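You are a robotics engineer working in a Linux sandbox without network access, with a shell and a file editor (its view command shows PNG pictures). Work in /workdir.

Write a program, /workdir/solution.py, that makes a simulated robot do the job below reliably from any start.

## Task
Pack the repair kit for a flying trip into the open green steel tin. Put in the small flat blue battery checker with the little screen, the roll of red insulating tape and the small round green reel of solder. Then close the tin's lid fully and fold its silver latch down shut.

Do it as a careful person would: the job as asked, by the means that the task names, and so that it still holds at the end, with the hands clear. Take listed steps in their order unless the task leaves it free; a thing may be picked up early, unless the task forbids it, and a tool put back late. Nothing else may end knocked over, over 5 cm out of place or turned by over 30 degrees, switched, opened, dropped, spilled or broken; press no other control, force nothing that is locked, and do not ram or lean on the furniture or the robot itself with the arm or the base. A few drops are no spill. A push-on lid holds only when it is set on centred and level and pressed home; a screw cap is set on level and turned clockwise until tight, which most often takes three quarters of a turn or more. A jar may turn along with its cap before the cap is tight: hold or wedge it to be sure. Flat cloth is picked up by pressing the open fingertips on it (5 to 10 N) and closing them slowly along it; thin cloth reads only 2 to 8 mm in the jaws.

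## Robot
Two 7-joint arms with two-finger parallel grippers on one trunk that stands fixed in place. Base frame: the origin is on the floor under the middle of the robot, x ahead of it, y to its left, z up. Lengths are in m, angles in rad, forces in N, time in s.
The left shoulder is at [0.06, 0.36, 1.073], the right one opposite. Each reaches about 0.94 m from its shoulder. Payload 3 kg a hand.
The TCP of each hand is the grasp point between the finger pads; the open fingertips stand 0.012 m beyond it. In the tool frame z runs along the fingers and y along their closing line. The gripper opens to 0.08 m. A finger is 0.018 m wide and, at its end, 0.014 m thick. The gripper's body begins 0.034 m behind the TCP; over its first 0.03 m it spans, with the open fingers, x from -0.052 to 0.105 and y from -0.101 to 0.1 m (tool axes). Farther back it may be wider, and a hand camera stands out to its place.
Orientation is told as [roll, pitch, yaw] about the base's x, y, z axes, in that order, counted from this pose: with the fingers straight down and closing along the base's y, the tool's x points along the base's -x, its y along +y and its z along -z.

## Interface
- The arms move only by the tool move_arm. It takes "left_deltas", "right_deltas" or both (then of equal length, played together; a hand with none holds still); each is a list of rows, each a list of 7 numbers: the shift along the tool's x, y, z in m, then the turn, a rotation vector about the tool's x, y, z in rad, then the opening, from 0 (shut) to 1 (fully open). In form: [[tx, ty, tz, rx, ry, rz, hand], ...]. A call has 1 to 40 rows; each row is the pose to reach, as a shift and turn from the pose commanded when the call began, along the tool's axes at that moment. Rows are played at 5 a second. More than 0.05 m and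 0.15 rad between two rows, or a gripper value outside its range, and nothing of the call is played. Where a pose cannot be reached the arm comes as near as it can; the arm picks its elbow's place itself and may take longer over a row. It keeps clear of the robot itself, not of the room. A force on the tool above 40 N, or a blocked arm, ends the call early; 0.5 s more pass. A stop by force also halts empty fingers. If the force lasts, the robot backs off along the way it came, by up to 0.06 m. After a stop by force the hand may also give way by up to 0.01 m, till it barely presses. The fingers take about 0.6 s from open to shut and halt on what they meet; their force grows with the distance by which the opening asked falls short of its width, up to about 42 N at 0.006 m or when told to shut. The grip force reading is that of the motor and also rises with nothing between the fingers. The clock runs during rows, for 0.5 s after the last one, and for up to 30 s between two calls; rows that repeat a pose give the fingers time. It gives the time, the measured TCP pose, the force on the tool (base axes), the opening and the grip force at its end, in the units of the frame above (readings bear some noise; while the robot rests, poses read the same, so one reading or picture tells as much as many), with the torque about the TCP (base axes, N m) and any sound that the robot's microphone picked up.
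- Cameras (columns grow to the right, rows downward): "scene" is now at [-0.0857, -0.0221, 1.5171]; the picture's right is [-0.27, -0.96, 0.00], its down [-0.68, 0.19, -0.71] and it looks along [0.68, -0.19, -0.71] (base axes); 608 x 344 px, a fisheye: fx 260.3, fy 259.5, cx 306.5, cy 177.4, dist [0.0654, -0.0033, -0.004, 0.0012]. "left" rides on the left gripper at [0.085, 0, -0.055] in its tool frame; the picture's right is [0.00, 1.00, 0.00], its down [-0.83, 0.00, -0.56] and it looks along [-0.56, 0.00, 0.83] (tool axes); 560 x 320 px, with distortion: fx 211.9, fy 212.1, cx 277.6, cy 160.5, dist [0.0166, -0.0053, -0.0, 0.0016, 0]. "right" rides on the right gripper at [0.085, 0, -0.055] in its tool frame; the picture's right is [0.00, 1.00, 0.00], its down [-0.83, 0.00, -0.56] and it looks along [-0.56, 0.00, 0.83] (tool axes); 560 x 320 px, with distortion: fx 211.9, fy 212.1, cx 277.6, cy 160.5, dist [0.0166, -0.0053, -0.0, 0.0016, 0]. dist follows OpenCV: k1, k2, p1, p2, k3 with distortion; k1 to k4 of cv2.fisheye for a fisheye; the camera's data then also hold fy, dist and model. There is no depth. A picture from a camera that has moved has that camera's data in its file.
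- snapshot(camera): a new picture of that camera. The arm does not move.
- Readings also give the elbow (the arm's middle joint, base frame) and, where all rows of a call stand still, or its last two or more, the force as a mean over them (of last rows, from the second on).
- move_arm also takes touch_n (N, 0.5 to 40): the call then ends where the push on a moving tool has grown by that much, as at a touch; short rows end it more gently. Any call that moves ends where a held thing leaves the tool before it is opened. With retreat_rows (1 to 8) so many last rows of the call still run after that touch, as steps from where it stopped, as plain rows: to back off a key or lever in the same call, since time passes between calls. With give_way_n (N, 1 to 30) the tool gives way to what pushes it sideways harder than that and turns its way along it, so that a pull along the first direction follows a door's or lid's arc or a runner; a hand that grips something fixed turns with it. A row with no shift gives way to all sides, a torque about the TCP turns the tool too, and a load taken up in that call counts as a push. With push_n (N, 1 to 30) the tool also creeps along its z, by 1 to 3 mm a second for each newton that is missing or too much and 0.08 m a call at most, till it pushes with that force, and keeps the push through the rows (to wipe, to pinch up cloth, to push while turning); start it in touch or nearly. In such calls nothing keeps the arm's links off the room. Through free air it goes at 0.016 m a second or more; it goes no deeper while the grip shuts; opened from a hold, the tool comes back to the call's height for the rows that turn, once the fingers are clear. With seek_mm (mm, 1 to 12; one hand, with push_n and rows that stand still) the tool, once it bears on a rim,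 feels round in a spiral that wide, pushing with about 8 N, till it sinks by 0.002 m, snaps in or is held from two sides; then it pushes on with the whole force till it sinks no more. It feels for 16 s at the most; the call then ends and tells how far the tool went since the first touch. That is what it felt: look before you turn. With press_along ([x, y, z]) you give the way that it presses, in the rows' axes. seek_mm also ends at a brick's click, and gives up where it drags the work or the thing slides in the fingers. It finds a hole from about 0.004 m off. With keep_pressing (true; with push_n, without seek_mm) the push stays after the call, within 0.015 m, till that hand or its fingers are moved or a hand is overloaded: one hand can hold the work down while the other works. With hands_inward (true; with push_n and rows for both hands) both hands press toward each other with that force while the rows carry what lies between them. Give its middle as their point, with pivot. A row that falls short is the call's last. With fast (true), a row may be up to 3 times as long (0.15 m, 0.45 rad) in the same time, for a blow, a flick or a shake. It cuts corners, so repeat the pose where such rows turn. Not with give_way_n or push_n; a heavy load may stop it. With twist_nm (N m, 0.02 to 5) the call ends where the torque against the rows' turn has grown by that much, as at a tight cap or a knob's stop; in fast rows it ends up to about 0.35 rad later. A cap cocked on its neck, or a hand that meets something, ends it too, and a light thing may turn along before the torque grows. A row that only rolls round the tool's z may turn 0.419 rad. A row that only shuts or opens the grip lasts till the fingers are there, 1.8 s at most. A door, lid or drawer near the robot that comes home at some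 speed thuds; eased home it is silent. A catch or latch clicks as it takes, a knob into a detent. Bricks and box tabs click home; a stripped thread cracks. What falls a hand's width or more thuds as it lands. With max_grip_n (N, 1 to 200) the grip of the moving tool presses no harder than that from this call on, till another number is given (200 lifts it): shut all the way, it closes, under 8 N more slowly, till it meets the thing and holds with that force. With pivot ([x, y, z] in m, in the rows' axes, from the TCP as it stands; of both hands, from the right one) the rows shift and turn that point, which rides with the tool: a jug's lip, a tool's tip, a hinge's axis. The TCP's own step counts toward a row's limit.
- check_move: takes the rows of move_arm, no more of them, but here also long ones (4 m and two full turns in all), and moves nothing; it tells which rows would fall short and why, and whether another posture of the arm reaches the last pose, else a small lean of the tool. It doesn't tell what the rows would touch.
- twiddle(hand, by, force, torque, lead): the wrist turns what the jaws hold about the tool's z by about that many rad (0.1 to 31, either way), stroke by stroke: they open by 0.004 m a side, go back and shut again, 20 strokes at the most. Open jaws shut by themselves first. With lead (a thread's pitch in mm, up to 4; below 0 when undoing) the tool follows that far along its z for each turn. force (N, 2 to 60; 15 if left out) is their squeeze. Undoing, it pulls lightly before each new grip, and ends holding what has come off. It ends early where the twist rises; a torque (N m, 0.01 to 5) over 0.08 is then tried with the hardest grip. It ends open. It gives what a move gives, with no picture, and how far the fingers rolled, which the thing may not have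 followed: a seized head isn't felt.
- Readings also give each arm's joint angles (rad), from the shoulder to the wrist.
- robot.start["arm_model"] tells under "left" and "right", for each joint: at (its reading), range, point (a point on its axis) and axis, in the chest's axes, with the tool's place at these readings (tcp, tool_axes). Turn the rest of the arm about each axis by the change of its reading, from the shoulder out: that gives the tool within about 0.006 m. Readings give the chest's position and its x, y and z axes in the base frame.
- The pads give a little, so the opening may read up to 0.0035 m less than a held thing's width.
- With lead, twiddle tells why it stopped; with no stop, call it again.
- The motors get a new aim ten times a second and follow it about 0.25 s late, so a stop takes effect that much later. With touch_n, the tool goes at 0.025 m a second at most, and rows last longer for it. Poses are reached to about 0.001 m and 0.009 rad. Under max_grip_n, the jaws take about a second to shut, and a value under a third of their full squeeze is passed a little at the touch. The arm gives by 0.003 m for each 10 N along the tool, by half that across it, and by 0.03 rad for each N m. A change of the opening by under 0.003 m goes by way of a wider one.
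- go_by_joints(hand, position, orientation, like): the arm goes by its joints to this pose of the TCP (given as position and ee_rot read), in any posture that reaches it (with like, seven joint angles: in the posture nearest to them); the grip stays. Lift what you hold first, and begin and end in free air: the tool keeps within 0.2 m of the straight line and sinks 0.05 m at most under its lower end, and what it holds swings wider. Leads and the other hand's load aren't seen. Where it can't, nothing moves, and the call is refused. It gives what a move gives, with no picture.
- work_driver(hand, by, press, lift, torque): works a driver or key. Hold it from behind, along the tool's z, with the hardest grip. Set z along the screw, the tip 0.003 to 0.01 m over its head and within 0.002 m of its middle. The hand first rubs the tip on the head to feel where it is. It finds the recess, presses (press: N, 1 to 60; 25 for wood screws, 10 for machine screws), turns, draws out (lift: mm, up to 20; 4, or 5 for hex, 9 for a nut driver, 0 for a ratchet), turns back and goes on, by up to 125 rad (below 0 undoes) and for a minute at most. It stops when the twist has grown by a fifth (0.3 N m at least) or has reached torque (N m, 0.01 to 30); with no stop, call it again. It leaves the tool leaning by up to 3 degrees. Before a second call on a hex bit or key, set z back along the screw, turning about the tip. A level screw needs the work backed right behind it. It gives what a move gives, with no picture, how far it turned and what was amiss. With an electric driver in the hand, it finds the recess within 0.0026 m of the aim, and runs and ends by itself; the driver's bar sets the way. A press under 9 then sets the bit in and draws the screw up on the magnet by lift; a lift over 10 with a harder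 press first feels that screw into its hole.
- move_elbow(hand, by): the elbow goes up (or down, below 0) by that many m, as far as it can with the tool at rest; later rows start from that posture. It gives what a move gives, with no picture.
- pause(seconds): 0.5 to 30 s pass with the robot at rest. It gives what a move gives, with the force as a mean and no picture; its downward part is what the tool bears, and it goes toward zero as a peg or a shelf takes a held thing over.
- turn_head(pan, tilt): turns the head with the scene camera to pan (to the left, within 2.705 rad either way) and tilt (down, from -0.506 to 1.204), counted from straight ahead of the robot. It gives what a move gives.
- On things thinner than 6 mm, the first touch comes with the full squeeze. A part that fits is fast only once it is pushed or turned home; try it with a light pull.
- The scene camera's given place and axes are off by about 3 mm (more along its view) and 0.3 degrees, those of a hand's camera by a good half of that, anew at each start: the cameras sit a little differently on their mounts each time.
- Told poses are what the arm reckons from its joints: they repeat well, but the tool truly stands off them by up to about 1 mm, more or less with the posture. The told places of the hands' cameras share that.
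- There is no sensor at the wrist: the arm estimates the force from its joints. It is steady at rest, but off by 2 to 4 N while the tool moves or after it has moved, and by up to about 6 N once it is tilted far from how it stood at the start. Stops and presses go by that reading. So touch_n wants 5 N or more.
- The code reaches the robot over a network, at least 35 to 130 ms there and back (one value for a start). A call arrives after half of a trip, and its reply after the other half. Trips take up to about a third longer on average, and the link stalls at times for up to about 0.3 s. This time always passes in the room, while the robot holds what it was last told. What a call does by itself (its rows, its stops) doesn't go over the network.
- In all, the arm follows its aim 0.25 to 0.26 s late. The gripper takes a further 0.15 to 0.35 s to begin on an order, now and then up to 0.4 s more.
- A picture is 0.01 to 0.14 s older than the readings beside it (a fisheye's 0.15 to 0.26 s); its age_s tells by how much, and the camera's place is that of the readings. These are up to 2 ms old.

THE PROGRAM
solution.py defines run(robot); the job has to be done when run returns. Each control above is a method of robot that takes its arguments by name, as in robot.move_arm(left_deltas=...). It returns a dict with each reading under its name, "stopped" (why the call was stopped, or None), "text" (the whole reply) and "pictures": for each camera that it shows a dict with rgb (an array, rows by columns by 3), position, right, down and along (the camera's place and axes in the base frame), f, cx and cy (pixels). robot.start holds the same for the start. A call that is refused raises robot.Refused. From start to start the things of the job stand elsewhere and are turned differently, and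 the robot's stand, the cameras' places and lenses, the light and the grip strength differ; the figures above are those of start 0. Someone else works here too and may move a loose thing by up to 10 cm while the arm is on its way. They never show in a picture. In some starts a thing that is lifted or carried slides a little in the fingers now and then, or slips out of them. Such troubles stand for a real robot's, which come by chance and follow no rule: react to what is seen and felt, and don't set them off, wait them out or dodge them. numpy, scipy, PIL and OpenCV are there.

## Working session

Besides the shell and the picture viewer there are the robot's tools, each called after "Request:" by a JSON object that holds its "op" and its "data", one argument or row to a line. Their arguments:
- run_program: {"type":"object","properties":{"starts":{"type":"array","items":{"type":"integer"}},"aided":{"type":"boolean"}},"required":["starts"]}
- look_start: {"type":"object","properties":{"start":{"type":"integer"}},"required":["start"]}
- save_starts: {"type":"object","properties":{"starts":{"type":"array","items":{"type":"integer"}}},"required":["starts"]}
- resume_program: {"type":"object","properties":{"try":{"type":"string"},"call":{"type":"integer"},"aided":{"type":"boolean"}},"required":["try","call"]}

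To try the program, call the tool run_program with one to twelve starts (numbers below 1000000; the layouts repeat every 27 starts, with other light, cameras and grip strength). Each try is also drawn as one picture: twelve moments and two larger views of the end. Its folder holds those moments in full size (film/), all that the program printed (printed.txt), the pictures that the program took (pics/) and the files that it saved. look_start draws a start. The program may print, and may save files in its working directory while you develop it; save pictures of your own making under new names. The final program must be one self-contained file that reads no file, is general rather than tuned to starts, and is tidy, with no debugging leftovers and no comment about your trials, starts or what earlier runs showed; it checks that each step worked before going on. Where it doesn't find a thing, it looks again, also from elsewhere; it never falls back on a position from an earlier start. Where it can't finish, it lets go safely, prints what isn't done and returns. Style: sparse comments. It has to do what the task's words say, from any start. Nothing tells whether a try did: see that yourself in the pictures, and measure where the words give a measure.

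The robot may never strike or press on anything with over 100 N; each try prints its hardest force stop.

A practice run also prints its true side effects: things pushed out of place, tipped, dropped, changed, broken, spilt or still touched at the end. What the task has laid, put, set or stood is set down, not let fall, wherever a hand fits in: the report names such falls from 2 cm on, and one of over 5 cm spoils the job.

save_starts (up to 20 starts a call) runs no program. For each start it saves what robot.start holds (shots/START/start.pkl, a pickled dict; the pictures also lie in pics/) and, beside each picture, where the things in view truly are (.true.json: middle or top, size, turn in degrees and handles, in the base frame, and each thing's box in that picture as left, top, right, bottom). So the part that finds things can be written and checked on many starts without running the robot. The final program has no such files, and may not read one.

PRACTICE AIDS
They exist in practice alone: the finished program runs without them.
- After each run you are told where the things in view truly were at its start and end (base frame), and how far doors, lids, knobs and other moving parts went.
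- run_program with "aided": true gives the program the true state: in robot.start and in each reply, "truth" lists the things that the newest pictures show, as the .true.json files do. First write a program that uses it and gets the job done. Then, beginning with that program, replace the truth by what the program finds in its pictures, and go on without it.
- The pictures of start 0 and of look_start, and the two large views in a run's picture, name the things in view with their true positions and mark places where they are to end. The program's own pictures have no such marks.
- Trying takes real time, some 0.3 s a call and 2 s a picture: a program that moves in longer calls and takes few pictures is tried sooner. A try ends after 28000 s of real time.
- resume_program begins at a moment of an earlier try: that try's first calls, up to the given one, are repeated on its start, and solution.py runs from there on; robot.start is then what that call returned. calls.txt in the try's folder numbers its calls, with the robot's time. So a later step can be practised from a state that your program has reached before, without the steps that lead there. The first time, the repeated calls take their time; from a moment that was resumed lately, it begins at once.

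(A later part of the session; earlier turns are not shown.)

```bash
cd /workdir; mkdir -p dev; cat > dev/tab.py <<'E'
import json,pickle,glob,numpy as np
def truth(s):
    T={}
    for c in ['scene','left','right']:
        for t in json.load(open(f'shots/{s}/pics/000_{c}.true.json'))['things']:
            T.setdefault(t['name'],dict(t,seen=''))['seen']+=c[0]
    return T
if __name__=='__main__':
  for s in range(40):
    T=truth(s); d=pickle.load(open(f'shots/{s}/start.pkl','rb'))
    print(s,'L',d['left_position'],'R',d['right_position'],'head',d['head pan, tilt'],'chest',d['chest position'])
    for n,t in T.items():
        if 'size' in t: print('   ',n,t['centre'],t['size'],t['yaw'],t['foot_top_z'],t['seen'])
        else: print('   ',n,t['centre'],'h',t['handles'],'ax',t['axis'],'piv',t['pivot'],t['now'],t['shut_open'],t['seen'])
E
python3 dev/tab.py | head -220
```

```text
0 L [0.4288, 0.2275, 1.3934] R [0.3262, -0.0787, 1.4531] head [-0.274, 0.785] chest [-0.0001, -0.0001, 1.0729]
    pack checker [0.683, 0.366, 0.913] [0.062, 0.088, 0.027] -125.0 [0.9, 0.927] slr
    steel battery tin [0.66, 0.138, 0.967] [0.22, 0.136, 0.135] 6.0 [0.9, 1.035] slr
    insulating tape [0.638, -0.229, 0.909] [0.062, 0.062, 0.019] -160.0 [0.9, 0.919] slr
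    solder reel [0.786, -0.368, 0.911] [0.048, 0.048, 0.022] -122.0 [0.9, 0.922] slr
    battery tin lid [0.652, 0.217, 1.104] h [[0.649, 0.246, 1.133]] ax [-0.99, -0.11, 0.0] piv [0.653, 0.206, 1.037] 98.0 [0.0, 98.0] slr
    battery tin latch [0.649, 0.24, 1.191] h [[0.648, 0.254, 1.207]] ax [-0.99, -0.11, 0.0] piv [0.651, 0.226, 1.168] 100.0 [0.0, 100.0] slr
1 L [0.3258, 0.0816, 1.4431] R [0.5501, -0.3113, 1.3613] head [-0.435, 0.302] chest [-0.0001, -0.0002, 1.0729]
    pack checker [0.637, 0.18, 0.913] [0.062, 0.088, 0.027] 104.0 [0.9, 0.927] slr
    steel battery tin [0.608, -0.055, 0.967] [0.22, 0.136, 0.135] -94.0 [0.9, 1.035] slr
    insulating tape [0.566, -0.406, 0.909] [0.062, 0.062, 0.019] -21.0 [0.9, 0.919] slr
    solder reel [0.614, -0.32, 0.911] [0.048, 0.048, 0.022] 92.0 [0.9, 0.922] slr
    battery tin lid [0.688, -0.06, 1.104] h [[0.717, -0.063, 1.133]] ax [0.07, 1.0, 0.0] piv [0.677, -0.06, 1.037] 98.0 [0.0, 98.0] slr
    battery tin latch [0.71, -0.062, 1.191] h [[0.725, -0.063, 1.207]] ax [0.07, 1.0, 0.0] piv [0.696, -0.061, 1.168] 100.0 [0.0, 100.0] slr
2 L [0.5306, 0.1895, 1.3479] R [0.3853, -0.1446, 1.4183] head [-0.318, 0.337] chest [0.0001, 0.0002, 1.0729]
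    pack checker [0.662, 0.306, 0.913] [0.062, 0.088, 0.027] 172.0 [0.9, 0.927] slr
    steel battery tin [0.66, -0.042, 0.967] [0.22, 0.136, 0.135] 11.0 [0.9, 1.035] slr
    insulating tape [0.563, -0.214, 0.909] [0.062, 0.062, 0.019] 107.0 [0.9, 0.919] slr
    solder reel [0.59, -0.305, 0.911] [0.048, 0.048, 0.022] -30.0 [0.9, 0.922] slr
    battery tin lid [0.645, 0.036, 1.104] h [[0.639, 0.065, 1.133]] ax [-0.98, -0.19, 0.0] piv [0.647, 0.026, 1.037] 98.0 [0.0, 98.0] slr
    battery tin latch [0.641, 0.058, 1.191] h [[0.638, 0.073, 1.207]] ax [-0.98, -0.19, 0.0] piv [0.643, 0.045, 1.168] 100.0 [0.0, 100.0] slr
3 L [0.4637, 0.3381, 1.4017] R [0.4036, -0.0734, 1.3762] head [0.302, 0.705] chest [0.0, 0.0002, 1.0729]
    pack checker [0.796, 0.316, 0.913] [0.062, 0.088, 0.027] -114.0 [0.9, 0.927] slr
    steel battery tin [0.727, 0.165, 0.967] [0.22, 0.136, 0.135] 1.0 [0.9, 1.035] slr
    insulating tape [0.613, -0.009, 0.909] [0.062, 0.062, 0.019] 174.0 [0.9, 0.919] slr
    solder reel [0.723, -0.023, 0.911] [0.048, 0.048, 0.022] 61.0 [0.9, 0.922] slr
    battery tin lid [0.725, 0.245, 1.104] h [[0.725, 0.274, 1.133]] ax [-1.0, -0.02, 0.0] piv [0.726, 0.234, 1.037] 98.0 [0.0, 98.0] slr
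    battery tin latch [0.725, 0.267, 1.191] h [[0.725, 0.282, 1.207]] ax [-1.0, -0.02, 0.0] piv [0.725, 0.253, 1.168] 100.0 [0.0, 100.0] slr
4 L [0.3948, 0.1123, 1.3959] R [0.4803, -0.3036, 1.3916] head [0.25, 0.41] chest [-0.0, 0.0, 1.0729]
    pack checker [0.639, 0.355, 0.913] [0.062, 0.088, 0.027] 22.0 [0.9, 0.927] slr
    steel battery tin [0.667, -0.039, 0.967] [0.22, 0.136, 0.135] -77.0 [0.9, 1.035] slr
    insulating tape [0.694, -0.412, 0.909] [0.062, 0.062, 0.019] 44.0 [0.9, 0.919] slr
    solder reel [0.781, -0.291, 0.911] [0.048, 0.048, 0.022] -74.0 [0.9, 0.922] slr
    battery tin lid [0.745, -0.021, 1.104] h [[0.773, -0.015, 1.133]] ax [-0.22, 0.98, 0.0] piv [0.734, -0.024, 1.037] 98.0 [0.0, 98.0] slr
    battery tin latch [0.767, -0.016, 1.191] h [[0.781, -0.013, 1.207]] ax [-0.22, 0.98, 0.0] piv [0.753, -0.019, 1.168] 100.0 [0.0, 100.0] slr
5 L [0.5662, 0.2824, 1.3472] R [0.4374, -0.2101, 1.406] head [-0.183, 0.412] chest [-0.0001, 0.0, 1.0731]
    pack checker [0.732, 0.336, 0.913] [0.062, 0.088, 0.027] -37.0 [0.9, 0.927] slr
    steel battery tin [0.749, 0.037, 0.967] [0.22, 0.136, 0.135] -69.0 [0.9, 1.035] slr
    insulating tape [0.721, -0.441, 0.909] [0.062, 0.062, 0.019] -39.0 [0.9, 0.919] slr
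    solder reel [0.845, -0.176, 0.911] [0.048, 0.048, 0.022] 113.0 [0.9, 0.922] slr
    battery tin lid [0.824, 0.065, 1.104] h [[0.851, 0.076, 1.133]] ax [-0.36, 0.93, 0.0] piv [0.814, 0.062, 1.037] 98.0 [0.0, 98.0] slr
    battery tin latch [0.845, 0.074, 1.191] h [[0.858, 0.079, 1.207]] ax [-0.36, 0.93, 0.0] piv [0.832, 0.069, 1.168] 100.0 [0.0, 100.0] slr
6 L [0.455, 0.169, 1.4058] R [0.3727, -0.1717, 1.4478] head [-0.016, 0.45] chest [-0.0001, -0.0001, 1.0731]
    pack checker [0.771, 0.351, 0.913] [0.062, 0.088, 0.027] -149.0 [0.9, 0.927] slr
    steel battery tin [0.656, 0.028, 0.967] [0.22, 0.136, 0.135] -113.0 [0.9, 1.035] slr
    insulating tape [0.722, -0.248, 0.909] [0.062, 0.062, 0.019] -22.0 [0.9, 0.919] slr
    solder reel [0.689, -0.37, 0.911] [0.048, 0.048, 0.022] -178.0 [0.9, 0.922] slr
    battery tin lid [0.73, -0.003, 1.104] h [[0.756, -0.015, 1.133]] ax [0.39, 0.92, 0.0] piv [0.72, 0.001, 1.037] 98.0 [0.0, 98.0] slr
    battery tin latch [0.75, -0.012, 1.191] h [[0.764, -0.018, 1.207]] ax [0.39, 0.92, 0.0] piv [0.737, -0.007, 1.168] 100.0 [0.0, 100.0] slr
7 L [0.4428, 0.1988, 1.4078] R [0.4697, -0.2722, 1.3683] head [-0.319, 0.93] chest [-0.0001, 0.0001, 1.0729]
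    pack checker [0.741, 0.358, 0.913] [0.062, 0.088, 0.027] 73.0 [0.9, 0.927] slr
    steel battery tin [0.669, 0.006, 0.967] [0.22, 0.136, 0.135] -173.0 [0.9, 1.035] slr
    insulating tape [0.705, -0.375, 0.909] [0.062, 0.062, 0.019] 20.0 [0.9, 0.919] slr
    solder reel [0.615, -0.203, 0.911] [0.048, 0.048, 0.022] -58.0 [0.9, 0.922] slr
    battery tin lid [0.678, -0.073, 1.104] h [[0.682, -0.102, 1.133]] ax [0.99, 0.12, 0.0] piv [0.677, -0.063, 1.037] 98.0 [0.0, 98.0] slr
    battery tin latch [0.681, -0.096, 1.191] h [[0.683, -0.11, 1.207]] ax [0.99, 0.12, 0.0] piv [0.679, -0.082, 1.168] 100.0 [0.0, 100.0] slr
8 L [0.4651, 0.1369, 1.3882] R [0.3634, -0.1903, 1.443] head [0.267, 0.761] chest [0.0001, -0.0001, 1.0729]
    pack checker [0.793, 0.369, 0.913] [0.062, 0.088, 0.027] 87.0 [0.9, 0.927] slr
    steel battery tin [0.738, -0.051, 0.967] [0.22, 0.136, 0.135] -34.0 [0.9, 1.035] slr
    insulating tape [0.764, -0.428, 0.909] [0.062, 0.062, 0.019] -178.0 [0.9, 0.919] slr
    solder reel [0.763, -0.211, 0.911] [0.048, 0.048, 0.022] 102.0 [0.9, 0.922] slr
    battery tin lid [0.783, 0.016, 1.104] h [[0.799, 0.04, 1.133]] ax [-0.83, 0.56, 0.0] piv [0.777, 0.007, 1.037] 98.0 [0.0, 98.0] slr
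    battery tin latch [0.795, 0.034, 1.191] h [[0.803, 0.046, 1.207]] ax [-0.83, 0.56, 0.0] piv [0.787, 0.023, 1.168] 100.0 [0.0, 100.0] slr
9 L [0.5237, 0.3206, 1.3785] R [0.452, -0.1751, 1.4108] head [-0.321, 0.71] chest [-0.0001, -0.0001, 1.0731]
    pack checker [0.754, 0.331, 0.913] [0.062, 0.088, 0.027] 160.0 [0.9, 0.927] slr
    steel battery tin [0.723, 0.073, 0.967] [0.22, 0.136, 0.135] -8.0 [0.9, 1.035] slr
    insulating tape [0.606, -0.271, 0.909] [0.062, 0.062, 0.019] 155.0 [0.9, 0.919] slr
    solder reel [0.711, -0.106, 0.911] [0.048, 0.048, 0.022] 179.0 [0.9, 0.922] slr
    battery tin lid [0.734, 0.152, 1.104] h [[0.738, 0.181, 1.133]] ax [-0.99, 0.14, 0.0] piv [0.732, 0.141, 1.037] 98.0 [0.0, 98.0] slr
    battery tin latch [0.737, 0.174, 1.191] h [[0.739, 0.189, 1.207]] ax [-0.99, 0.14, 0.0] piv [0.735, 0.16, 1.168] 100.0 [0.0, 100.0] slr
10 L [0.4, 0.0944, 1.4034] R [0.4118, -0.258, 1.4259] head [-0.154, 0.698] chest [0.0001, -0.0001, 1.0731]
    pack checker [0.583, 0.175, 0.913] [0.062, 0.088, 0.027] 116.0 [0.9, 0.927] slr
    steel battery tin [0.615, -0.09, 0.967] [0.22, 0.136, 0.135] -12.0 [0.9, 1.035] slr
    insulating tape [0.705, -0.245, 0.909] [0.062, 0.062, 0.019] -2.0 [0.9, 0.919] slr
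    solder reel [0.605, -0.418, 0.911] [0.048, 0.048, 0.022] -69.0 [0.9, 0.922] slr
    battery tin lid [0.633, -0.012, 1.104] h [[0.639, 0.016, 1.133]] ax [-0.98, 0.22, 0.0] piv [0.63, -0.023, 1.037] 98.0 [0.0, 98.0] slr
    battery tin latch [0.637, 0.01, 1.191] h [[0.641, 0.024, 1.207]] ax [-0.98, 0.22, 0.0] piv [0.634, -0.004, 1.168] 100.0 [0.0, 100.0] slr
11 L [0.4445, 0.1944, 1.3616] R [0.4479, -0.1858, 1.3971] head [-0.047, 0.426] chest [0.0001, -0.0002, 1.073]
    pack checker [0.574, 0.248, 0.913] [0.062, 0.088, 0.027] 27.0 [0.9, 0.927] slr
    steel battery tin [0.629, 0.028, 0.967] [0.22, 0.136, 0.135] -111.0 [0.9, 1.035] slr
    insulating tape [0.672, -0.29, 0.909] [0.062, 0.062, 0.019] 48.0 [0.9, 0.919] slr
    solder reel [0.72, -0.19, 0.911] [0.048, 0.048, 0.022] 49.0 [0.9, 0.922] slr
    battery tin lid [0.704, -0.001, 1.104] h [[0.731, -0.011, 1.133]] ax [0.36, 0.93, 0.0] piv [0.694, 0.003, 1.037] 98.0 [0.0, 98.0] slr
    battery tin latch [0.725, -0.009, 1.191] h [[0.738, -0.014, 1.207]] ax [0.36, 0.93, 0.0] piv [0.712, -0.004, 1.168] 100.0 [0.0, 100.0] slr
12 L [0.3879, 0.1347, 1.428] R [0.4471, -0.1884, 1.3678] head [-0.279, 0.974] chest [-0.0001, 0.0001, 1.073]
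    pack checker [0.616, 0.32, 0.913] [0.062, 0.088, 0.027] 102.0 [0.9, 0.927] slr
    steel battery tin [0.616, 0.074, 0.967] [0.22, 0.136, 0.135] -135.0 [0.9, 1.035] slr
    insulating tape [0.737, -0.444, 0.909] [0.062, 0.062, 0.019] -177.0 [0.9, 0.919] slr
    solder reel [0.728, -0.319, 0.911] [0.048, 0.048, 0.022] 65.0 [0.9, 0.922] slr
    battery tin lid [0.673, 0.018, 1.104] h [[0.693, -0.003, 1.133]] ax [0.7, 0.71, 0.0] piv [0.665, 0.025, 1.037] 98.0 [0.0, 98.0] slr
    battery tin latch [0.689, 0.002, 1.191] h [[0.699, -0.008, 1.207]] ax [0.7, 0.71, 0.0] piv [0.679, 0.012, 1.168] 100.0 [0.0, 100.0] slr
13 L [0.3796, 0.1577, 1.4344] R [0.4285, -0.2269, 1.3452] head [0.199, 0.941] chest [0.0, -0.0001, 1.0729]
    pack checker [0.724, 0.337, 0.913] [0.062, 0.088, 0.027] 80.0 [0.9, 0.927] slr
    steel battery tin [0.715, 0.022, 0.967] [0.22, 0.136, 0.135] -139.0 [0.9, 1.035] slr
    insulating tape [0.68, -0.476, 0.909] [0.062, 0.062, 0.019] -90.0 [0.9, 0.919] slr
    solder reel [0.706, -0.397, 0.911] [0.048, 0.048, 0.022] -104.0 [0.9, 0.922] slr
    battery tin lid [0.767, -0.038, 1.104] h [[0.787, -0.06, 1.133]] ax [0.75, 0.66, 0.0] piv [0.76, -0.03, 1.037] 98.0 [0.0, 98.0] slr
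    battery tin latch [0.782, -0.055, 1.191] h [[0.792, -0.066, 1.207]] ax [0.75, 0.66, 0.0] piv [0.773, -0.044, 1.168] 100.0 [0.0, 100.0] slr
14 L [0.4034, 0.0748, 1.3916] R [0.437, -0.3137, 1.3993] head [-0.215, 0.888] chest [-0.0, 0.0001, 1.073]
    pack checker [0.648, 0.197, 0.913] [0.062, 0.088, 0.027] -119.0 [0.9, 0.927] slr
    steel battery tin [0.663, -0.085, 0.967] [0.22, 0.136, 0.135] -66.0 [0.9, 1.035] slr
    insulating tape [0.665, -0.446, 0.909] [0.062, 0.062, 0.019] -68.0 [0.9, 0.919] slr
    solder reel [0.762, -0.379, 0.911] [0.048, 0.048, 0.022] 43.0 [0.9, 0.922] slr
    battery tin lid [0.736, -0.053, 1.104] h [[0.763, -0.041, 1.133]] ax [-0.41, 0.91, 0.0] piv [0.726, -0.057, 1.037] 98.0 [0.0, 98.0] slr
    battery tin latch [0.757, -0.044, 1.191] h [[0.77, -0.038, 1.207]] ax [-0.41, 0.91, 0.0] piv [0.744, -0.049, 1.168] 100.0 [0.0, 100.0] slr
15 L [0.3215, 0.0989, 1.4431] R [0.5004, -0.26, 1.3491] head [0.379, 0.716] chest [-0.0003, -0.0001, 1.0727]
    pack checker [0.687, 0.398, 0.913] [0.062, 0.088, 0.027] 36.0 [0.9, 0.927] slr
    steel battery tin [0.653, -0.029, 0.967] [0.22, 0.136, 0.135] -74.0 [0.9, 1.035] slr
    insulating tape [0.701, -0.303, 0.909] [0.062, 0.062, 0.019] -18.0 [0.9, 0.919] slr
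    solder reel [0.789, -0.36, 0.911] [0.048, 0.048, 0.022] -31.0 [0.9, 0.922] slr
    battery tin lid [0.73, -0.007, 1.104] h [[0.758, 0.001, 1.133]] ax [-0.27, 0.96, 0.0] piv [0.719, -0.01, 1.037] 98.0 [0.0, 98.0] slr
    battery tin latch [0.752, -0.001, 1.191] h [[0.765, 0.003, 1.207]] ax [-0.27, 0.96, 0.0] piv [0.738, -0.005, 1.168] 100.0 [0.0, 100.0] slr
16 L [0.409, 0.0362, 1.3731] R [0.4896, -0.2807, 1.3836] head [-0.183, 0.883] chest [0.0001, 0.0, 1.0729]
    pack checker [0.63, 0.272, 0.913] [0.062, 0.088, 0.027] -154.0 [0.9, 0.927] slr
    steel battery tin [0.683, -0.12, 0.967] [0.22, 0.136, 0.135] -164.0 [0.9, 1.035] slr
    insulating tape [0.758, -0.369, 0.909] [0.062, 0.062, 0.019] -97.0 [0.9, 0.919] slr
    solder reel [0.722, -0.275, 0.911] [0.048, 0.048, 0.022] 134.0 [0.9, 0.922] slr
    battery tin lid [0.706, -0.197, 1.104] h [[0.714, -0.225, 1.133]] ax [0.96, 0.28, 0.0] piv [0.703, -0.186, 1.037] 98.0 [0.0, 98.0] slr
    battery tin latch [0.712, -0.218, 1.191] h [[0.716, -0.232, 1.207]] ax [0.96, 0.28, 0.0] piv [0.708, -0.205, 1.168] 100.0 [0.0, 100.0] slr
17 L [0.4245, 0.2359, 1.4308] R [0.3871, -0.1358, 1.4315] head [-0.173, 0.918] chest [0.0001, -0.0001, 1.0729]
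    pack checker [0.624, 0.367, 0.913] [0.062, 0.088, 0.027] 94.0 [0.9, 0.927] slr
    steel battery tin [0.632, 0.113, 0.967] [0.22, 0.136, 0.135] 87.0 [0.9, 1.035] slr
    insulating tape [0.764, -0.322, 0.909] [0.062, 0.062, 0.019] 90.0 [0.9, 0.919] slr
    solder reel [0.772, -0.113, 0.911] [0.048, 0.048, 0.022] -107.0 [0.9, 0.922] slr
    battery tin lid [0.552, 0.116, 1.104] h [[0.523, 0.118, 1.133]] ax [-0.05, -1.0, 0.0] piv [0.563, 0.116, 1.037] 98.0 [0.0, 98.0] slr
    battery tin latch [0.53, 0.117, 1.191] h [[0.515, 0.118, 1.207]] ax [-0.05, -1.0, 0.0] piv [0.544, 0.117, 1.168] 100.0 [0.0, 100.0] slr
18 L [0.4763, 0.2617, 1.4101] R [0.3911, -0.1243, 1.4028] head [0.248, 0.846] chest [-0.0002, -0.0, 1.073]
    pack checker [0.678, 0.369, 0.913] [0.062, 0.088, 0.027] -44.0 [0.9, 0.927] slr
    steel battery tin [0.724, 0.051, 0.967] [0.22, 0.136, 0.135] -19.0 [0.9, 1.035] slr
    insulating tape [0.745, -0.418, 0.909] [0.062, 0.062, 0.019] -158.0 [0.9, 0.919] slr
    solder reel [0.781, -0.174, 0.911] [0.048, 0.048, 0.022] 8.0 [0.9, 0.922] slr
    battery tin lid [0.749, 0.127, 1.104] h [[0.759, 0.154, 1.133]] ax [-0.95, 0.32, 0.0] piv [0.746, 0.116, 1.037] 98.0 [0.0, 98.0] slr
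    battery tin latch [0.757, 0.148, 1.191] h [[0.761, 0.162, 1.207]] ax [-0.95, 0.32, 0.0] piv [0.752, 0.135, 1.168] 100.0 [0.0, 100.0] slr
19 L [0.368, 0.1813, 1.4546] R [0.4285, -0.2274, 1.3886] head [-0.361, 0.777] chest [0.0002, -0.0001, 1.0731]
    pack checker [0.667, 0.264, 0.913] [0.062, 0.088, 0.027] -63.0 [0.9, 0.927] slr
    steel battery tin [0.631, 0.027, 0.967] [0.22, 0.136, 0.135] 25.0 [0.9, 1.035] slr
    insulating tape [0.692, -0.472, 0.909] [0.062, 0.062, 0.019] 35.0 [0.9, 0.919] slr
    solder reel [0.713, -0.252, 0.911] [0.048, 0.048, 0.022] -68.0 [0.9, 0.922] slr
    battery tin lid [0.598, 0.1, 1.104] h [[0.586, 0.126, 1.133]] ax [-0.91, -0.42, 0.0] piv [0.602, 0.09, 1.037] 98.0 [0.0, 98.0] slr
    battery tin latch [0.588, 0.12, 1.191] h [[0.582, 0.133, 1.207]] ax [-0.91, -0.42, 0.0] piv [0.594, 0.107, 1.168] 100.0 [0.0, 100.0] slr
20 L [0.3932, 0.1182, 1.4208] R [0.4433, -0.1975, 1.3666] head [-0.192, 0.559] chest [-0.0002, 0.0001, 1.0729]
    pack checker [0.734, 0.376, 0.913] [0.062, 0.088, 0.027] -177.0 [0.9, 0.927] slr
    steel battery tin [0.703, 0.019, 0.967] [0.22, 0.136, 0.135] 128.0 [0.9, 1.035] slr
    insulating tape [0.675, -0.242, 0.909] [0.062, 0.062, 0.019] -71.0 [0.9, 0.919] slr
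    solder reel [0.738, -0.341, 0.911] [0.048, 0.048, 0.022] -27.0 [0.9, 0.922] slr
    battery tin lid [0.64, -0.03, 1.104] h [[0.617, -0.048, 1.133]] ax [0.61, -0.79, 0.0] piv [0.649, -0.023, 1.037] 98.0 [0.0, 98.0] slr
    battery tin latch [0.622, -0.044, 1.191] h [[0.611, -0.052, 1.207]] ax [0.61, -0.79, 0.0] piv [0.633, -0.035, 1.168] 100.0 [0.0, 100.0] slr
21 L [0.5211, 0.2017, 1.3593] R [0.3811, -0.1544, 1.4258] head [0.117, 0.394] chest [-0.0001, -0.0001, 1.0731]
    pack checker [0.663, 0.248, 0.913] [0.062, 0.088, 0.027] 6.0 [0.9, 0.927] slr
    steel battery tin [0.721, -0.021, 0.967] [0.22, 0.136, 0.135] -69.0 [0.9, 1.035] slr
    insulating tape [0.833, -0.361, 0.909] [0.062, 0.062, 0.019] -11.0 [0.9, 0.919] slr
    solder reel [0.703, -0.368, 0.911] [0.048, 0.048, 0.022] 96.0 [0.9, 0.922] slr
    battery tin lid [0.796, 0.007, 1.104] h [[0.823, 0.017, 1.133]] ax [-0.35, 0.94, 0.0] piv [0.786, 0.003, 1.037] 98.0 [0.0, 98.0] slr
    battery tin latch [0.817, 0.015, 1.191] h [[0.831, 0.02, 1.207]] ax [-0.35, 0.94, 0.0] piv [0.804, 0.01, 1.168] 100.0 [0.0, 100.0] slr
22 L [0.393, 0.1183, 1.4247] R [0.4078, -0.2628, 1.4286] head [-0.065, 0.881] chest [0.0002, -0.0001, 1.073]
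    pack checker [0.621, 0.274, 0.913] [0.062, 0.088, 0.027] 27.0 [0.9, 0.927] slr
    steel battery tin [0.616, -0.141, 0.967] [0.22, 0.136, 0.135] 13.0 [0.9, 1.035] slr
    insulating tape [0.635, -0.35, 0.909] [0.062, 0.062, 0.019] 20.0 [0.9, 0.919] slr
    solder reel [0.592, -0.439, 0.911] [0.048, 0.048, 0.022] -90.0 [0.9, 0.922] slr
    battery tin lid [0.598, -0.063, 1.104] h [[0.592, -0.035, 1.133]] ax [-0.98, -0.22, 0.0] piv [0.601, -0.074, 1.037] 98.0 [0.0, 98.0] slr
    battery tin latch [0.594, -0.041, 1.191] h [[0.59, -0.027, 1.207]] ax [-0.98, -0.22, 0.0] piv [0.597, -0.055, 1.168] 100.0 [0.0, 100.0] slr
23 L [0.4587, 0.1568, 1.3633] R [0.5257, -0.2491, 1.3722] head [0.07, 0.85] chest [-0.0001, 0.0001, 1.0729]
    pack checker [0.685, 0.265, 0.913] [0.062, 0.088, 0.027] -67.0 [0.9, 0.927] slr
    steel battery tin [0.716, 0.025, 0.967] [0.22, 0.136, 0.135] 12.0 [0.9, 1.035] slr
    insulating tape [0.717, -0.223, 0.909] [0.062, 0.062, 0.019] 176.0 [0.9, 0.919] slr
    solder reel [0.838, -0.349, 0.911] [0.048, 0.048, 0.022] 121.0 [0.9, 0.922] slr
    battery tin lid [0.699, 0.103, 1.104] h [[0.694, 0.131, 1.133]] ax [-0.98, -0.2, 0.0] piv [0.702, 0.092, 1.037] 98.0 [0.0, 98.0] slr
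    battery tin latch [0.695, 0.125, 1.191] h [[0.692, 0.139, 1.207]] ax [-0.98, -0.2, 0.0] piv [0.698, 0.111, 1.168] 100.0 [0.0, 100.0] slr
24 L [0.4731, 0.107, 1.3688] R [0.4666, -0.2714, 1.3958] head [0.127, 0.902] chest [-0.0, -0.0002, 1.0731]
    pack checker [0.663, 0.216, 0.913] [0.062, 0.088, 0.027] 99.0 [0.9, 0.927] slr
    steel battery tin [0.707, 0.03, 0.967] [0.22, 0.136, 0.135] 155.0 [0.9, 1.035] slr
    insulating tape [0.641, -0.253, 0.909] [0.062, 0.062, 0.019] -167.0 [0.9, 0.919] slr
    solder reel [0.673, -0.454, 0.911] [0.048, 0.048, 0.022] 83.0 [0.9, 0.922] slr
    battery tin lid [0.673, -0.042, 1.104] h [[0.661, -0.069, 1.133]] ax [0.9, -0.43, 0.0] piv [0.678, -0.033, 1.037] 98.0 [0.0, 98.0] slr
    battery tin latch [0.663, -0.063, 1.191] h [[0.657, -0.076, 1.207]] ax [0.9, -0.43, 0.0] piv [0.669, -0.05, 1.168] 100.0 [0.0, 100.0] slr
25 L [0.388, 0.1347, 1.4166] R [0.4178, -0.2457, 1.4294] head [-0.162, 0.419] chest [0.0002, 0.0001, 1.0731]
    pack checker [0.715, 0.333, 0.913] [0.062, 0.088, 0.027] -128.0 [0.9, 0.927] slr
    steel battery tin [0.706, 0.014, 0.967] [0.22, 0.136, 0.135] -137.0 [0.9, 1.035] slr
    insulating tape [0.601, -0.438, 0.909] [0.062, 0.062, 0.019] 83.0 [0.9, 0.919] slr
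    solder reel [0.785, -0.166, 0.911] [0.048, 0.048, 0.022] -134.0 [0.9, 0.922] slr
    battery tin lid [0.76, -0.044, 1.104] h [[0.78, -0.066, 1.133]] ax [0.73, 0.68, 0.0] piv [0.753, -0.037, 1.037] 98.0 [0.0, 98.0] slr
    battery tin latch [0.775, -0.061, 1.191] h [[0.785, -0.072, 1.207]] ax [0.73, 0.68, 0.0] piv [0.766, -0.051, 1.168] 100.0 [0.0, 100.0] slr
26 L [0.2664, 0.4053, 1.3564] R [0.452, -0.3603, 1.3572] head [0.611, 0.597] chest [0.0001, -0.0001, 1.0729]
    pack checker [0.243, 0.712, 0.913] [0.062, 0.088, 0.027] -77.0 [0.9, 0.927] slr
    steel battery tin [0.381, 0.532, 0.967] [0.22, 0.136, 0.135] -156.0 [0.9, 1.035] slr
    insulating tape [0.8, 0.193, 0.909] [0.062, 0.062, 0.019] -93.0 [0.9, 0.919] slr
    solder reel [0.496, 0.28, 0.911] [0.048, 0.048, 0.022] -49.0 [0.9, 0.922] slr
    battery tin lid [0.414, 0.46, 1.104] h [[0.426, 0.433, 1.133]] ax [0.91, 0.41, 0.0] piv [0.41, 0.47, 1.037] 98.0 [0.0, 98.0] slr
    battery tin latch [0.424, 0.439, 1.191] h [[0.43, 0.426, 1.207]] ax [0.91, 0.41, 0.0] piv [0.418, 0.452, 1.168] 100.0 [0.0, 100.0] slr
27 L [0.4075, 0.2634, 1.4165] R [0.3299, -0.064, 1.431] head [0.19, 0.843] chest [0.0001, 0.0001, 1.073]
    pack checker [0.683, 0.366, 0.913] [0.062, 0.088, 0.027] -125.0 [0.9, 0.927] slr
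    steel battery tin [0.66, 0.138, 0.967] [0.22, 0.136, 0.135] 6.0 [0.9, 1.035] slr
    insulating tape [0.638, -0.229, 0.909] [0.062, 0.062, 0.019] -160.0 [0.9, 0.919] slr
    solder reel [0.786, -0.368, 0.911] [0.048, 0.048, 0.022] -122.0 [0.9, 0.922] slr
    battery tin lid [0.652, 0.217, 1.104] h [[0.649, 0.246, 1.133]] ax [-0.99, -0.11, 0.0] piv [0.653, 0.206, 1.037] 98.0 [0.0, 98.0] slr
    battery tin latch [0.649, 0.24, 1.191] h [[0.648, 0.254, 1.207]] ax [-0.99, -0.11, 0.0] piv [0.651, 0.226, 1.168] 100.0 [0.0, 100.0] slr
28 L [0.3269, 0.0804, 1.43] R [0.4798, -0.3304, 1.3508] head [-0.391, 0.672] chest [0.0001, 0.0, 1.073]
    pack checker [0.637, 0.18, 0.913] [0.062, 0.088, 0.027] 104.0 [0.9, 0.927] slr
    steel battery tin [0.608, -0.055, 0.967] [0.22, 0.136, 0.135] -94.0 [0.9, 1.035] slr
    insulating tape [0.566, -0.406, 0.909] [0.062, 0.062, 0.019] -21.0 [0.9, 0.919] slr
    solder reel [0.614, -0.32, 0.911] [0.048, 0.048, 0.022] 93.0 [0.9, 0.922] slr
    battery tin lid [0.688, -0.06, 1.104] h [[0.717, -0.062, 1.133]] ax [0.07, 1.0, 0.0] piv [0.677, -0.06, 1.037] 98.0 [0.0, 98.0] slr
    battery tin latch [0.71, -0.062, 1.191] h [[0.725, -0.063, 1.207]] ax [0.07, 1.0, 0.0] piv [0.696, -0.061, 1.168] 100.0 [0.0, 100.0] slr
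29 L [0.3662, 0.1859, 1.4525] R [0.3688, -0.1799, 1.4532] head [-0.367, 0.696] chest [0.0, 0.0002, 1.073]
    pack checker [0.662, 0.306, 0.913] [0.062, 0.088, 0.027] 172.0 [0.9, 0.927] slr
    steel battery tin [0.66, -0.042, 0.967] [0.22, 0.136, 0.135] 11.0 [0.9, 1.035] slr
    insulating tape [0.563, -0.214, 0.909] [0.062, 0.062, 0.019] 107.0 [0.9, 0.919] slr
    solder reel [0.59, -0.305, 0.911] [0.048, 0.048, 0.022] -30.0 [0.9, 0.922] slr
    battery tin lid [0.645, 0.036, 1.104] h [[0.639, 0.065, 1.133]] ax [-0.98, -0.19, 0.0] piv [0.647, 0.026, 1.037] 98.0 [0.0, 98.0] slr
    battery tin latch [0.641, 0.059, 1.191] h [[0.638, 0.073, 1.207]] ax [-0.98, -0.19, 0.0] piv [0.643, 0.045, 1.168] 100.0 [0.0, 100.0] slr
30 L [0.4059, 0.266, 1.453] R [0.4003, -0.0915, 1.4027] head [0.45, 0.89] chest [-0.0001, 0.0001, 1.0729]
    pack checker [0.796, 0.316, 0.913] [0.062, 0.088, 0.027] -114.0 [0.9, 0.927] slr
    steel battery tin [0.727, 0.165, 0.967] [0.22, 0.136, 0.135] 1.0 [0.9, 1.035] slr
    insulating tape [0.613, -0.009, 0.909] [0.062, 0.062, 0.019] 174.0 [0.9, 0.919] slr
    solder reel [0.723, -0.023, 0.911] [0.048, 0.048, 0.022] 61.0 [0.9, 0.922] slr
    battery tin lid [0.725, 0.245, 1.104] h [[0.725, 0.274, 1.133]] ax [-1.0, -0.02, 0.0] piv [0.726, 0.234, 1.037] 98.0 [0.0, 98.0] slr
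    battery tin latch [0.725, 0.267, 1.191] h [[0.725, 0.282, 1.207]] ax [-1.0, -0.02, 0.0] piv [0.725, 0.253, 1.168] 100.0 [0.0, 100.0] slr
31 L [0.4564, 0.1656, 1.3857] R [0.4386, -0.2077, 1.3962] head [0.133, 0.757] chest [0.0001, -0.0001, 1.073]
    pack checker [0.639, 0.355, 0.913] [0.062, 0.088, 0.027] 22.0 [0.9, 0.927] slr
    steel battery tin [0.667, -0.039, 0.967] [0.22, 0.136, 0.135] -77.0 [0.9, 1.035] slr
```

```bash
cd /workdir; cat > dev/sheet.py <<'E'
import sys,cv2,numpy as np
def sheet(files,out,cols=3,scale=1.0,labels=None):
    ims=[]
    for i,f in enumerate(files):
        im=cv2.imread(f) if isinstance(f,str) else f
        im=cv2.resize(im,None,fx=scale,fy=scale,interpolation=cv2.INTER_CUBIC if scale>1 else cv2.INTER_AREA)
        lab=labels[i] if labels else (f[-28:] if isinstance(f,str) else str(i))
        cv2.putText(im,str(lab),(3,14),0,0.45,(0,255,255),1)
        ims.append(im)
    h=max(i.shape[0] for i in ims); w=max(i.shape[1] for i in ims)
    rows=(len(ims)+cols-1)//cols
    S=np.zeros((rows*h,cols*w,3),np.uint8)
    for k,im in enumerate(ims):
        S[(k//cols)*h:(k//cols)*h+im.shape[0],(k%cols)*w:(k%cols)*w+im.shape[1]]=im
    cv2.imwrite(out,S)
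if __name__=='__main__':
    sheet(sys.argv[4:],sys.argv[1],int(sys.argv[2]),float(sys.argv[3]))
E
python3 dev/sheet.py /tmp/a.png 3 1 $(for s in 0 1 2 3 4 5 17 20 26; do echo shots/$s/pics/000_scene.png; done)
python3 dev/sheet.py /tmp/b.png 3 1 $(for s in 0 1 2 3 4 5 17 20 26; do echo shots/$s/pics/000_left.png; done)
```

```text
(no output)
```

View /tmp/a.png

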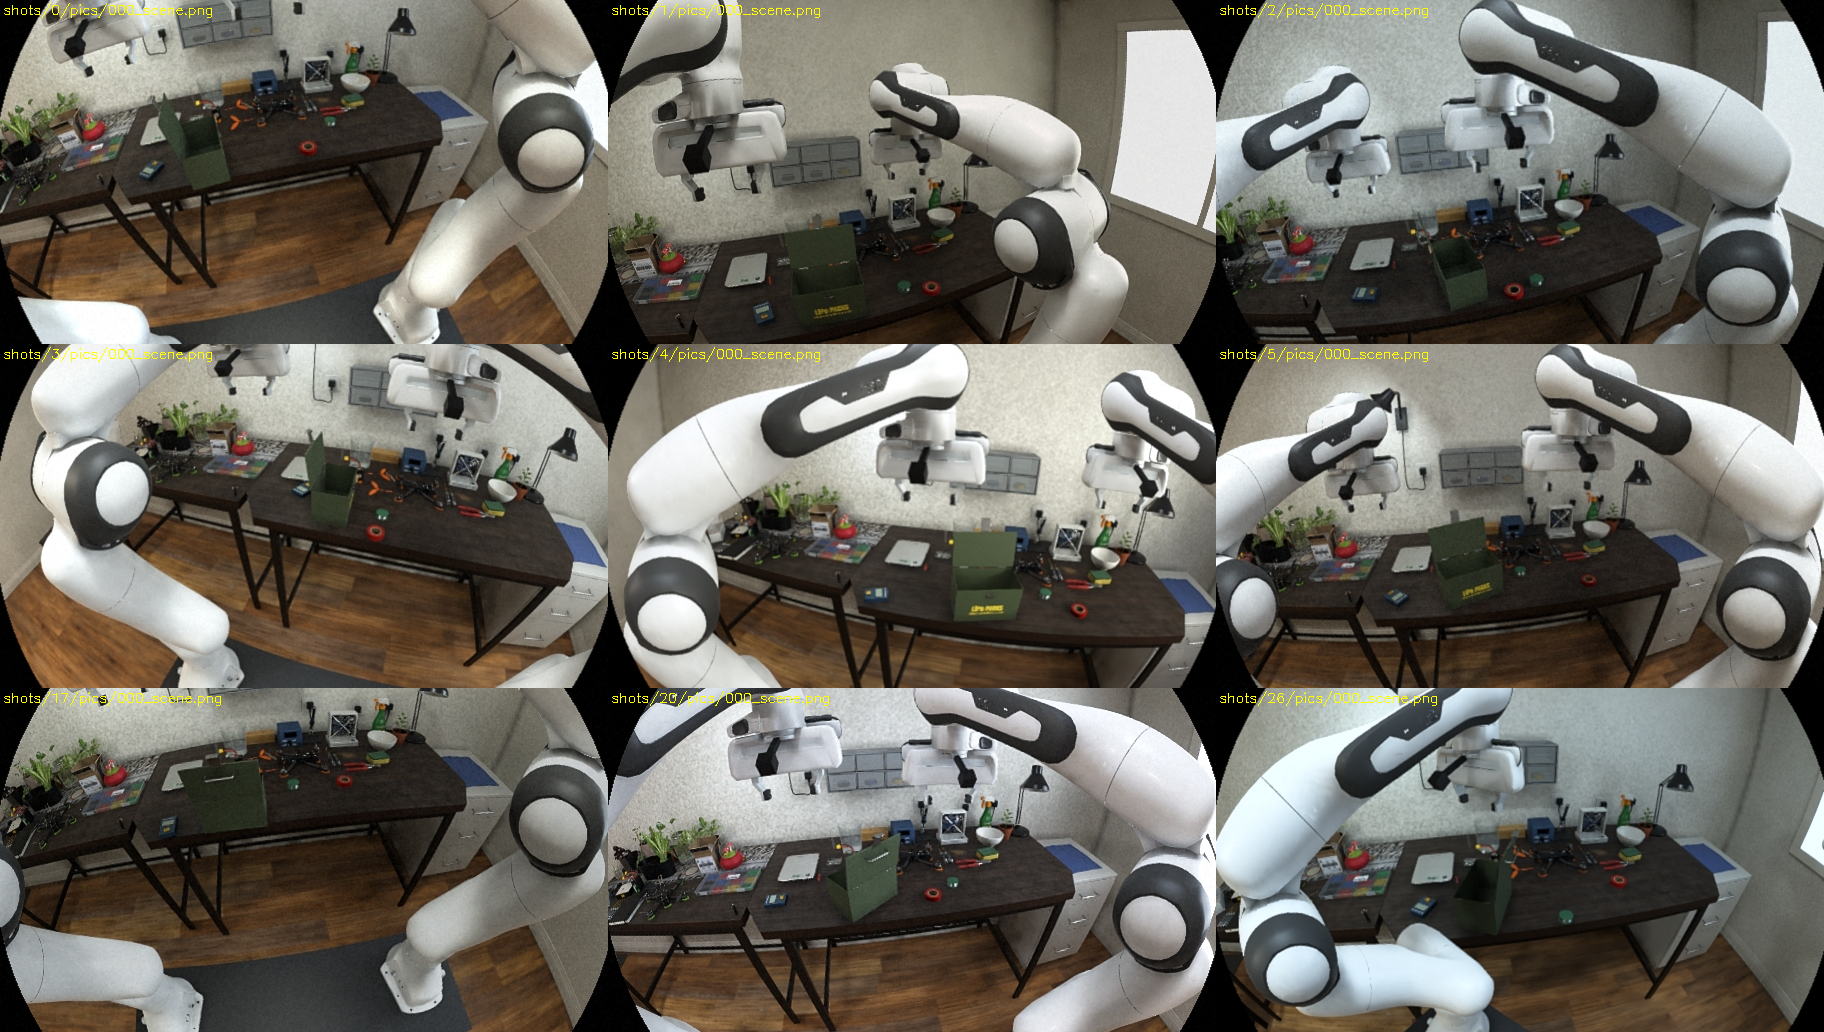

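View /tmp/b.png

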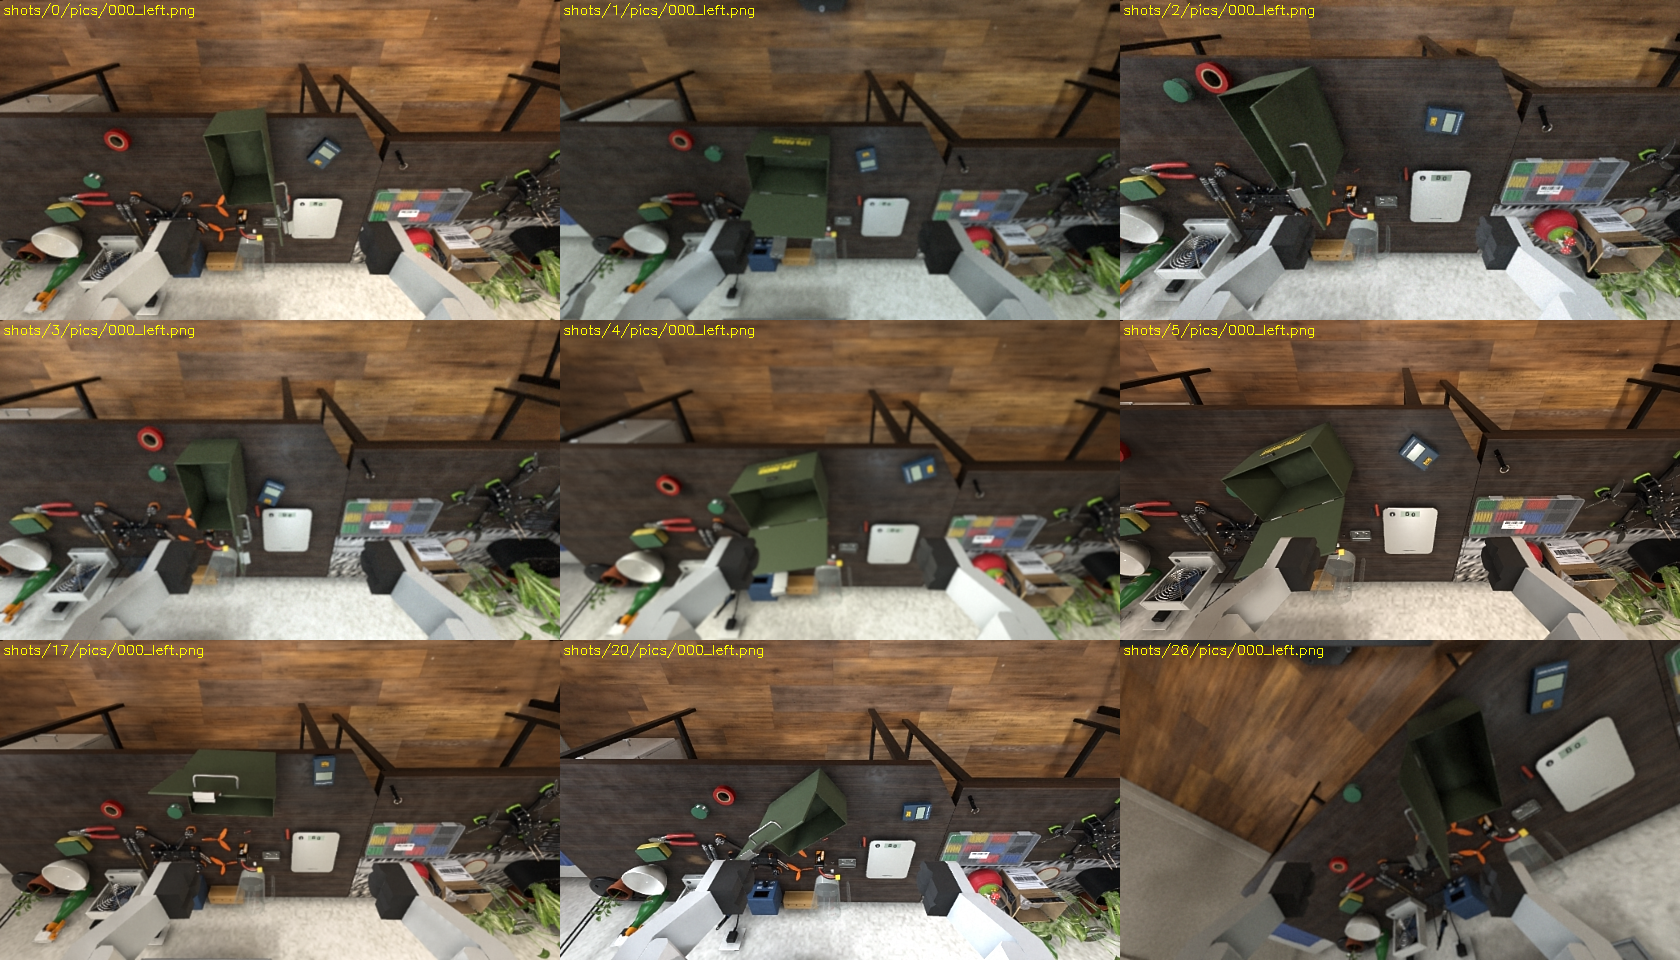

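```bash
cd /workdir; cat > dev/base.py <<'E'
import numpy as np, cv2, pickle
from scipy.spatial.transform import Rotation as Rot
DOWN=np.diag([-1.,1.,-1.])
Z=np.array([0,0,1.])
def unit(v):
    v=np.asarray(v,float); return v/np.linalg.norm(v)
def rot(axis,a): return Rot.from_rotvec(unit(axis)*a).as_matrix()
def frame(z,x):
    z=unit(z); x=unit(np.asarray(x,float)-z*np.dot(x,z)); return np.column_stack([x,np.cross(z,x),z])
class Bot:
    def __init__(s,robot):
        s.r=robot; s.last=robot.start; s.truth={}; s.note(robot.start); s.cmd={h:s.pose(h) for h in('left','right')}
        s.open={h:1.0 if s.last[h+'_finger_force']<2 and s.last[h+'_width']>0.07 else 0.0 for h in('left','right')}
        s.log=[]
    def note(s,rep):
        if 'left_position' in rep: s.last=rep
        for t in rep.get('truth',[]) or []: s.truth[t['name']]=t
        return rep
    def pose(s,h):
        return np.array(s.last[h+'_position']),Rot.from_euler('xyz',s.last[h+'_ee_rot']).as_matrix()@DOWN
    def rows(s,h,way,step,turn):
        p0,R0=s.cmd[h]; out=[]; p,R=p0,R0
        for q,Q in way:
            rv=Rot.from_matrix(R.T@Q).as_rotvec()
            n=max(1,int(np.ceil(max(np.linalg.norm(q-p)/step,np.linalg.norm(rv)/turn))))
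            for k in range(1,n+1):
                out.append((p+(q-p)*k/n,R@Rot.from_rotvec(rv*k/n).as_matrix()))
            p,R=q,Q
        return out
    def go(s,h,way,grip=None,step=0.04,turn=0.13,**kw):
        if grip is not None: s.open[h]=grip
        poses=s.rows(h,[(np.asarray(p,float),R) for p,R in way],step,turn)
        while poses:
            part,poses=poses[:40],poses[40:]
            p0,R0=s.cmd[h]
            rows=[[*(R0.T@(p-p0)),*Rot.from_matrix(R0.T@R).as_rotvec(),s.open[h]] for p,R in part]
            rep=s.note(s.r.move_arm(**{h+'_deltas':[[float(v) for v in r] for r in rows]},**kw))
            p,R=s.pose(h); e=np.linalg.norm(p-part[-1][0]); a=Rot.from_matrix(R.T@part[-1][1]).magnitude()
            print(f"go {h} t={rep['time_s']:.1f} p={p.round(4)} err={e:.4f} {a:.3f} F={rep[h+'_wrist_force']} w={rep[h+'_width']} g={rep[h+'_finger_force']} stop={rep['stopped']}",[l for l in rep['text'].split('\n') if not l.startswith(('left_','right_','time_s','chest','head'))])
            if rep['stopped'] or e>0.006 or a>0.05:
                s.cmd[h]=(p,R); return rep
            s.cmd[h]=part[-1]
        return rep
    def snap(s,cam,tag=''):
        rep=s.note(s.r.snapshot(camera=cam)); pic=rep['pictures'][cam]
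        s.log.append(dict(tag=tag,cam=cam,pic=pic,truth=dict(s.truth),poses={h:s.pose(h) for h in('left','right')}))
        return pic
    def save(s): pickle.dump(s.log,open('log.pkl','wb'))
CAM=np.array([0.085,0,-0.055]); CAM_ALONG=unit([-0.562,0,0.827])
def view_pose(eye,target,up):
    a=unit(np.asarray(target,float)-eye); A=frame(a,up); B=frame(CAM_ALONG,[1,0,0]); R=A@B.T
    return np.asarray(eye,float)-R@CAM,R
E
cat > /tmp/exp.py <<'E'
def run(robot):
    b=Bot(robot)
    print(list(b.truth))
    c=np.array([0.608,-0.055,0.967])
    b.go('left',[([0.40,0.25,1.35],DOWN)])
    for eye,tg in [([0.55,-0.06,1.3],c+[0.02,0,0.05]),([0.50,-0.06,1.25],[0.70,-0.06,1.15]),([0.38,-0.06,1.12],[0.54,-0.05,1.0])]:
        p,R=view_pose(np.array(eye),tg,[-1,0,0.3])
        b.go('right',[(p,R)]); b.snap('right')
    print(robot.check_move(right_deltas=[[0,0,-0.1,0,0,0,1],[-0.5,0,-0.1,0,0,0,1]]))
    b.go('right',[([0.40,-0.12,1.3],DOWN)])
    b.go('left',[([0.40,0.2,1.3],DOWN)])
    p,R=view_pose(np.array([0.36,-0.13,1.35]),[0.36,0.2,1.35],[0,0,1])
    b.go('right',[(p,R)]); b.snap('right')
    b.go('left',[([0.40,0.2,1.3],rot(Z,-np.pi/4)@DOWN)]); b.snap('right')
    b.go('left',[([0.40,0.2,1.3],rot(Z,-np.pi/2)@DOWN)]); b.snap('right')
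    b.go('left',[([0.40,0.2,1.3],rot(Z,0)@DOWN)])
    b.go('left',[([0.40,0.2,1.3],rot(Z,np.pi/2)@DOWN)]); b.snap('right')
    b.save()
E
cat dev/base.py /tmp/exp.py > solution.py
```

```text
(no output)
```

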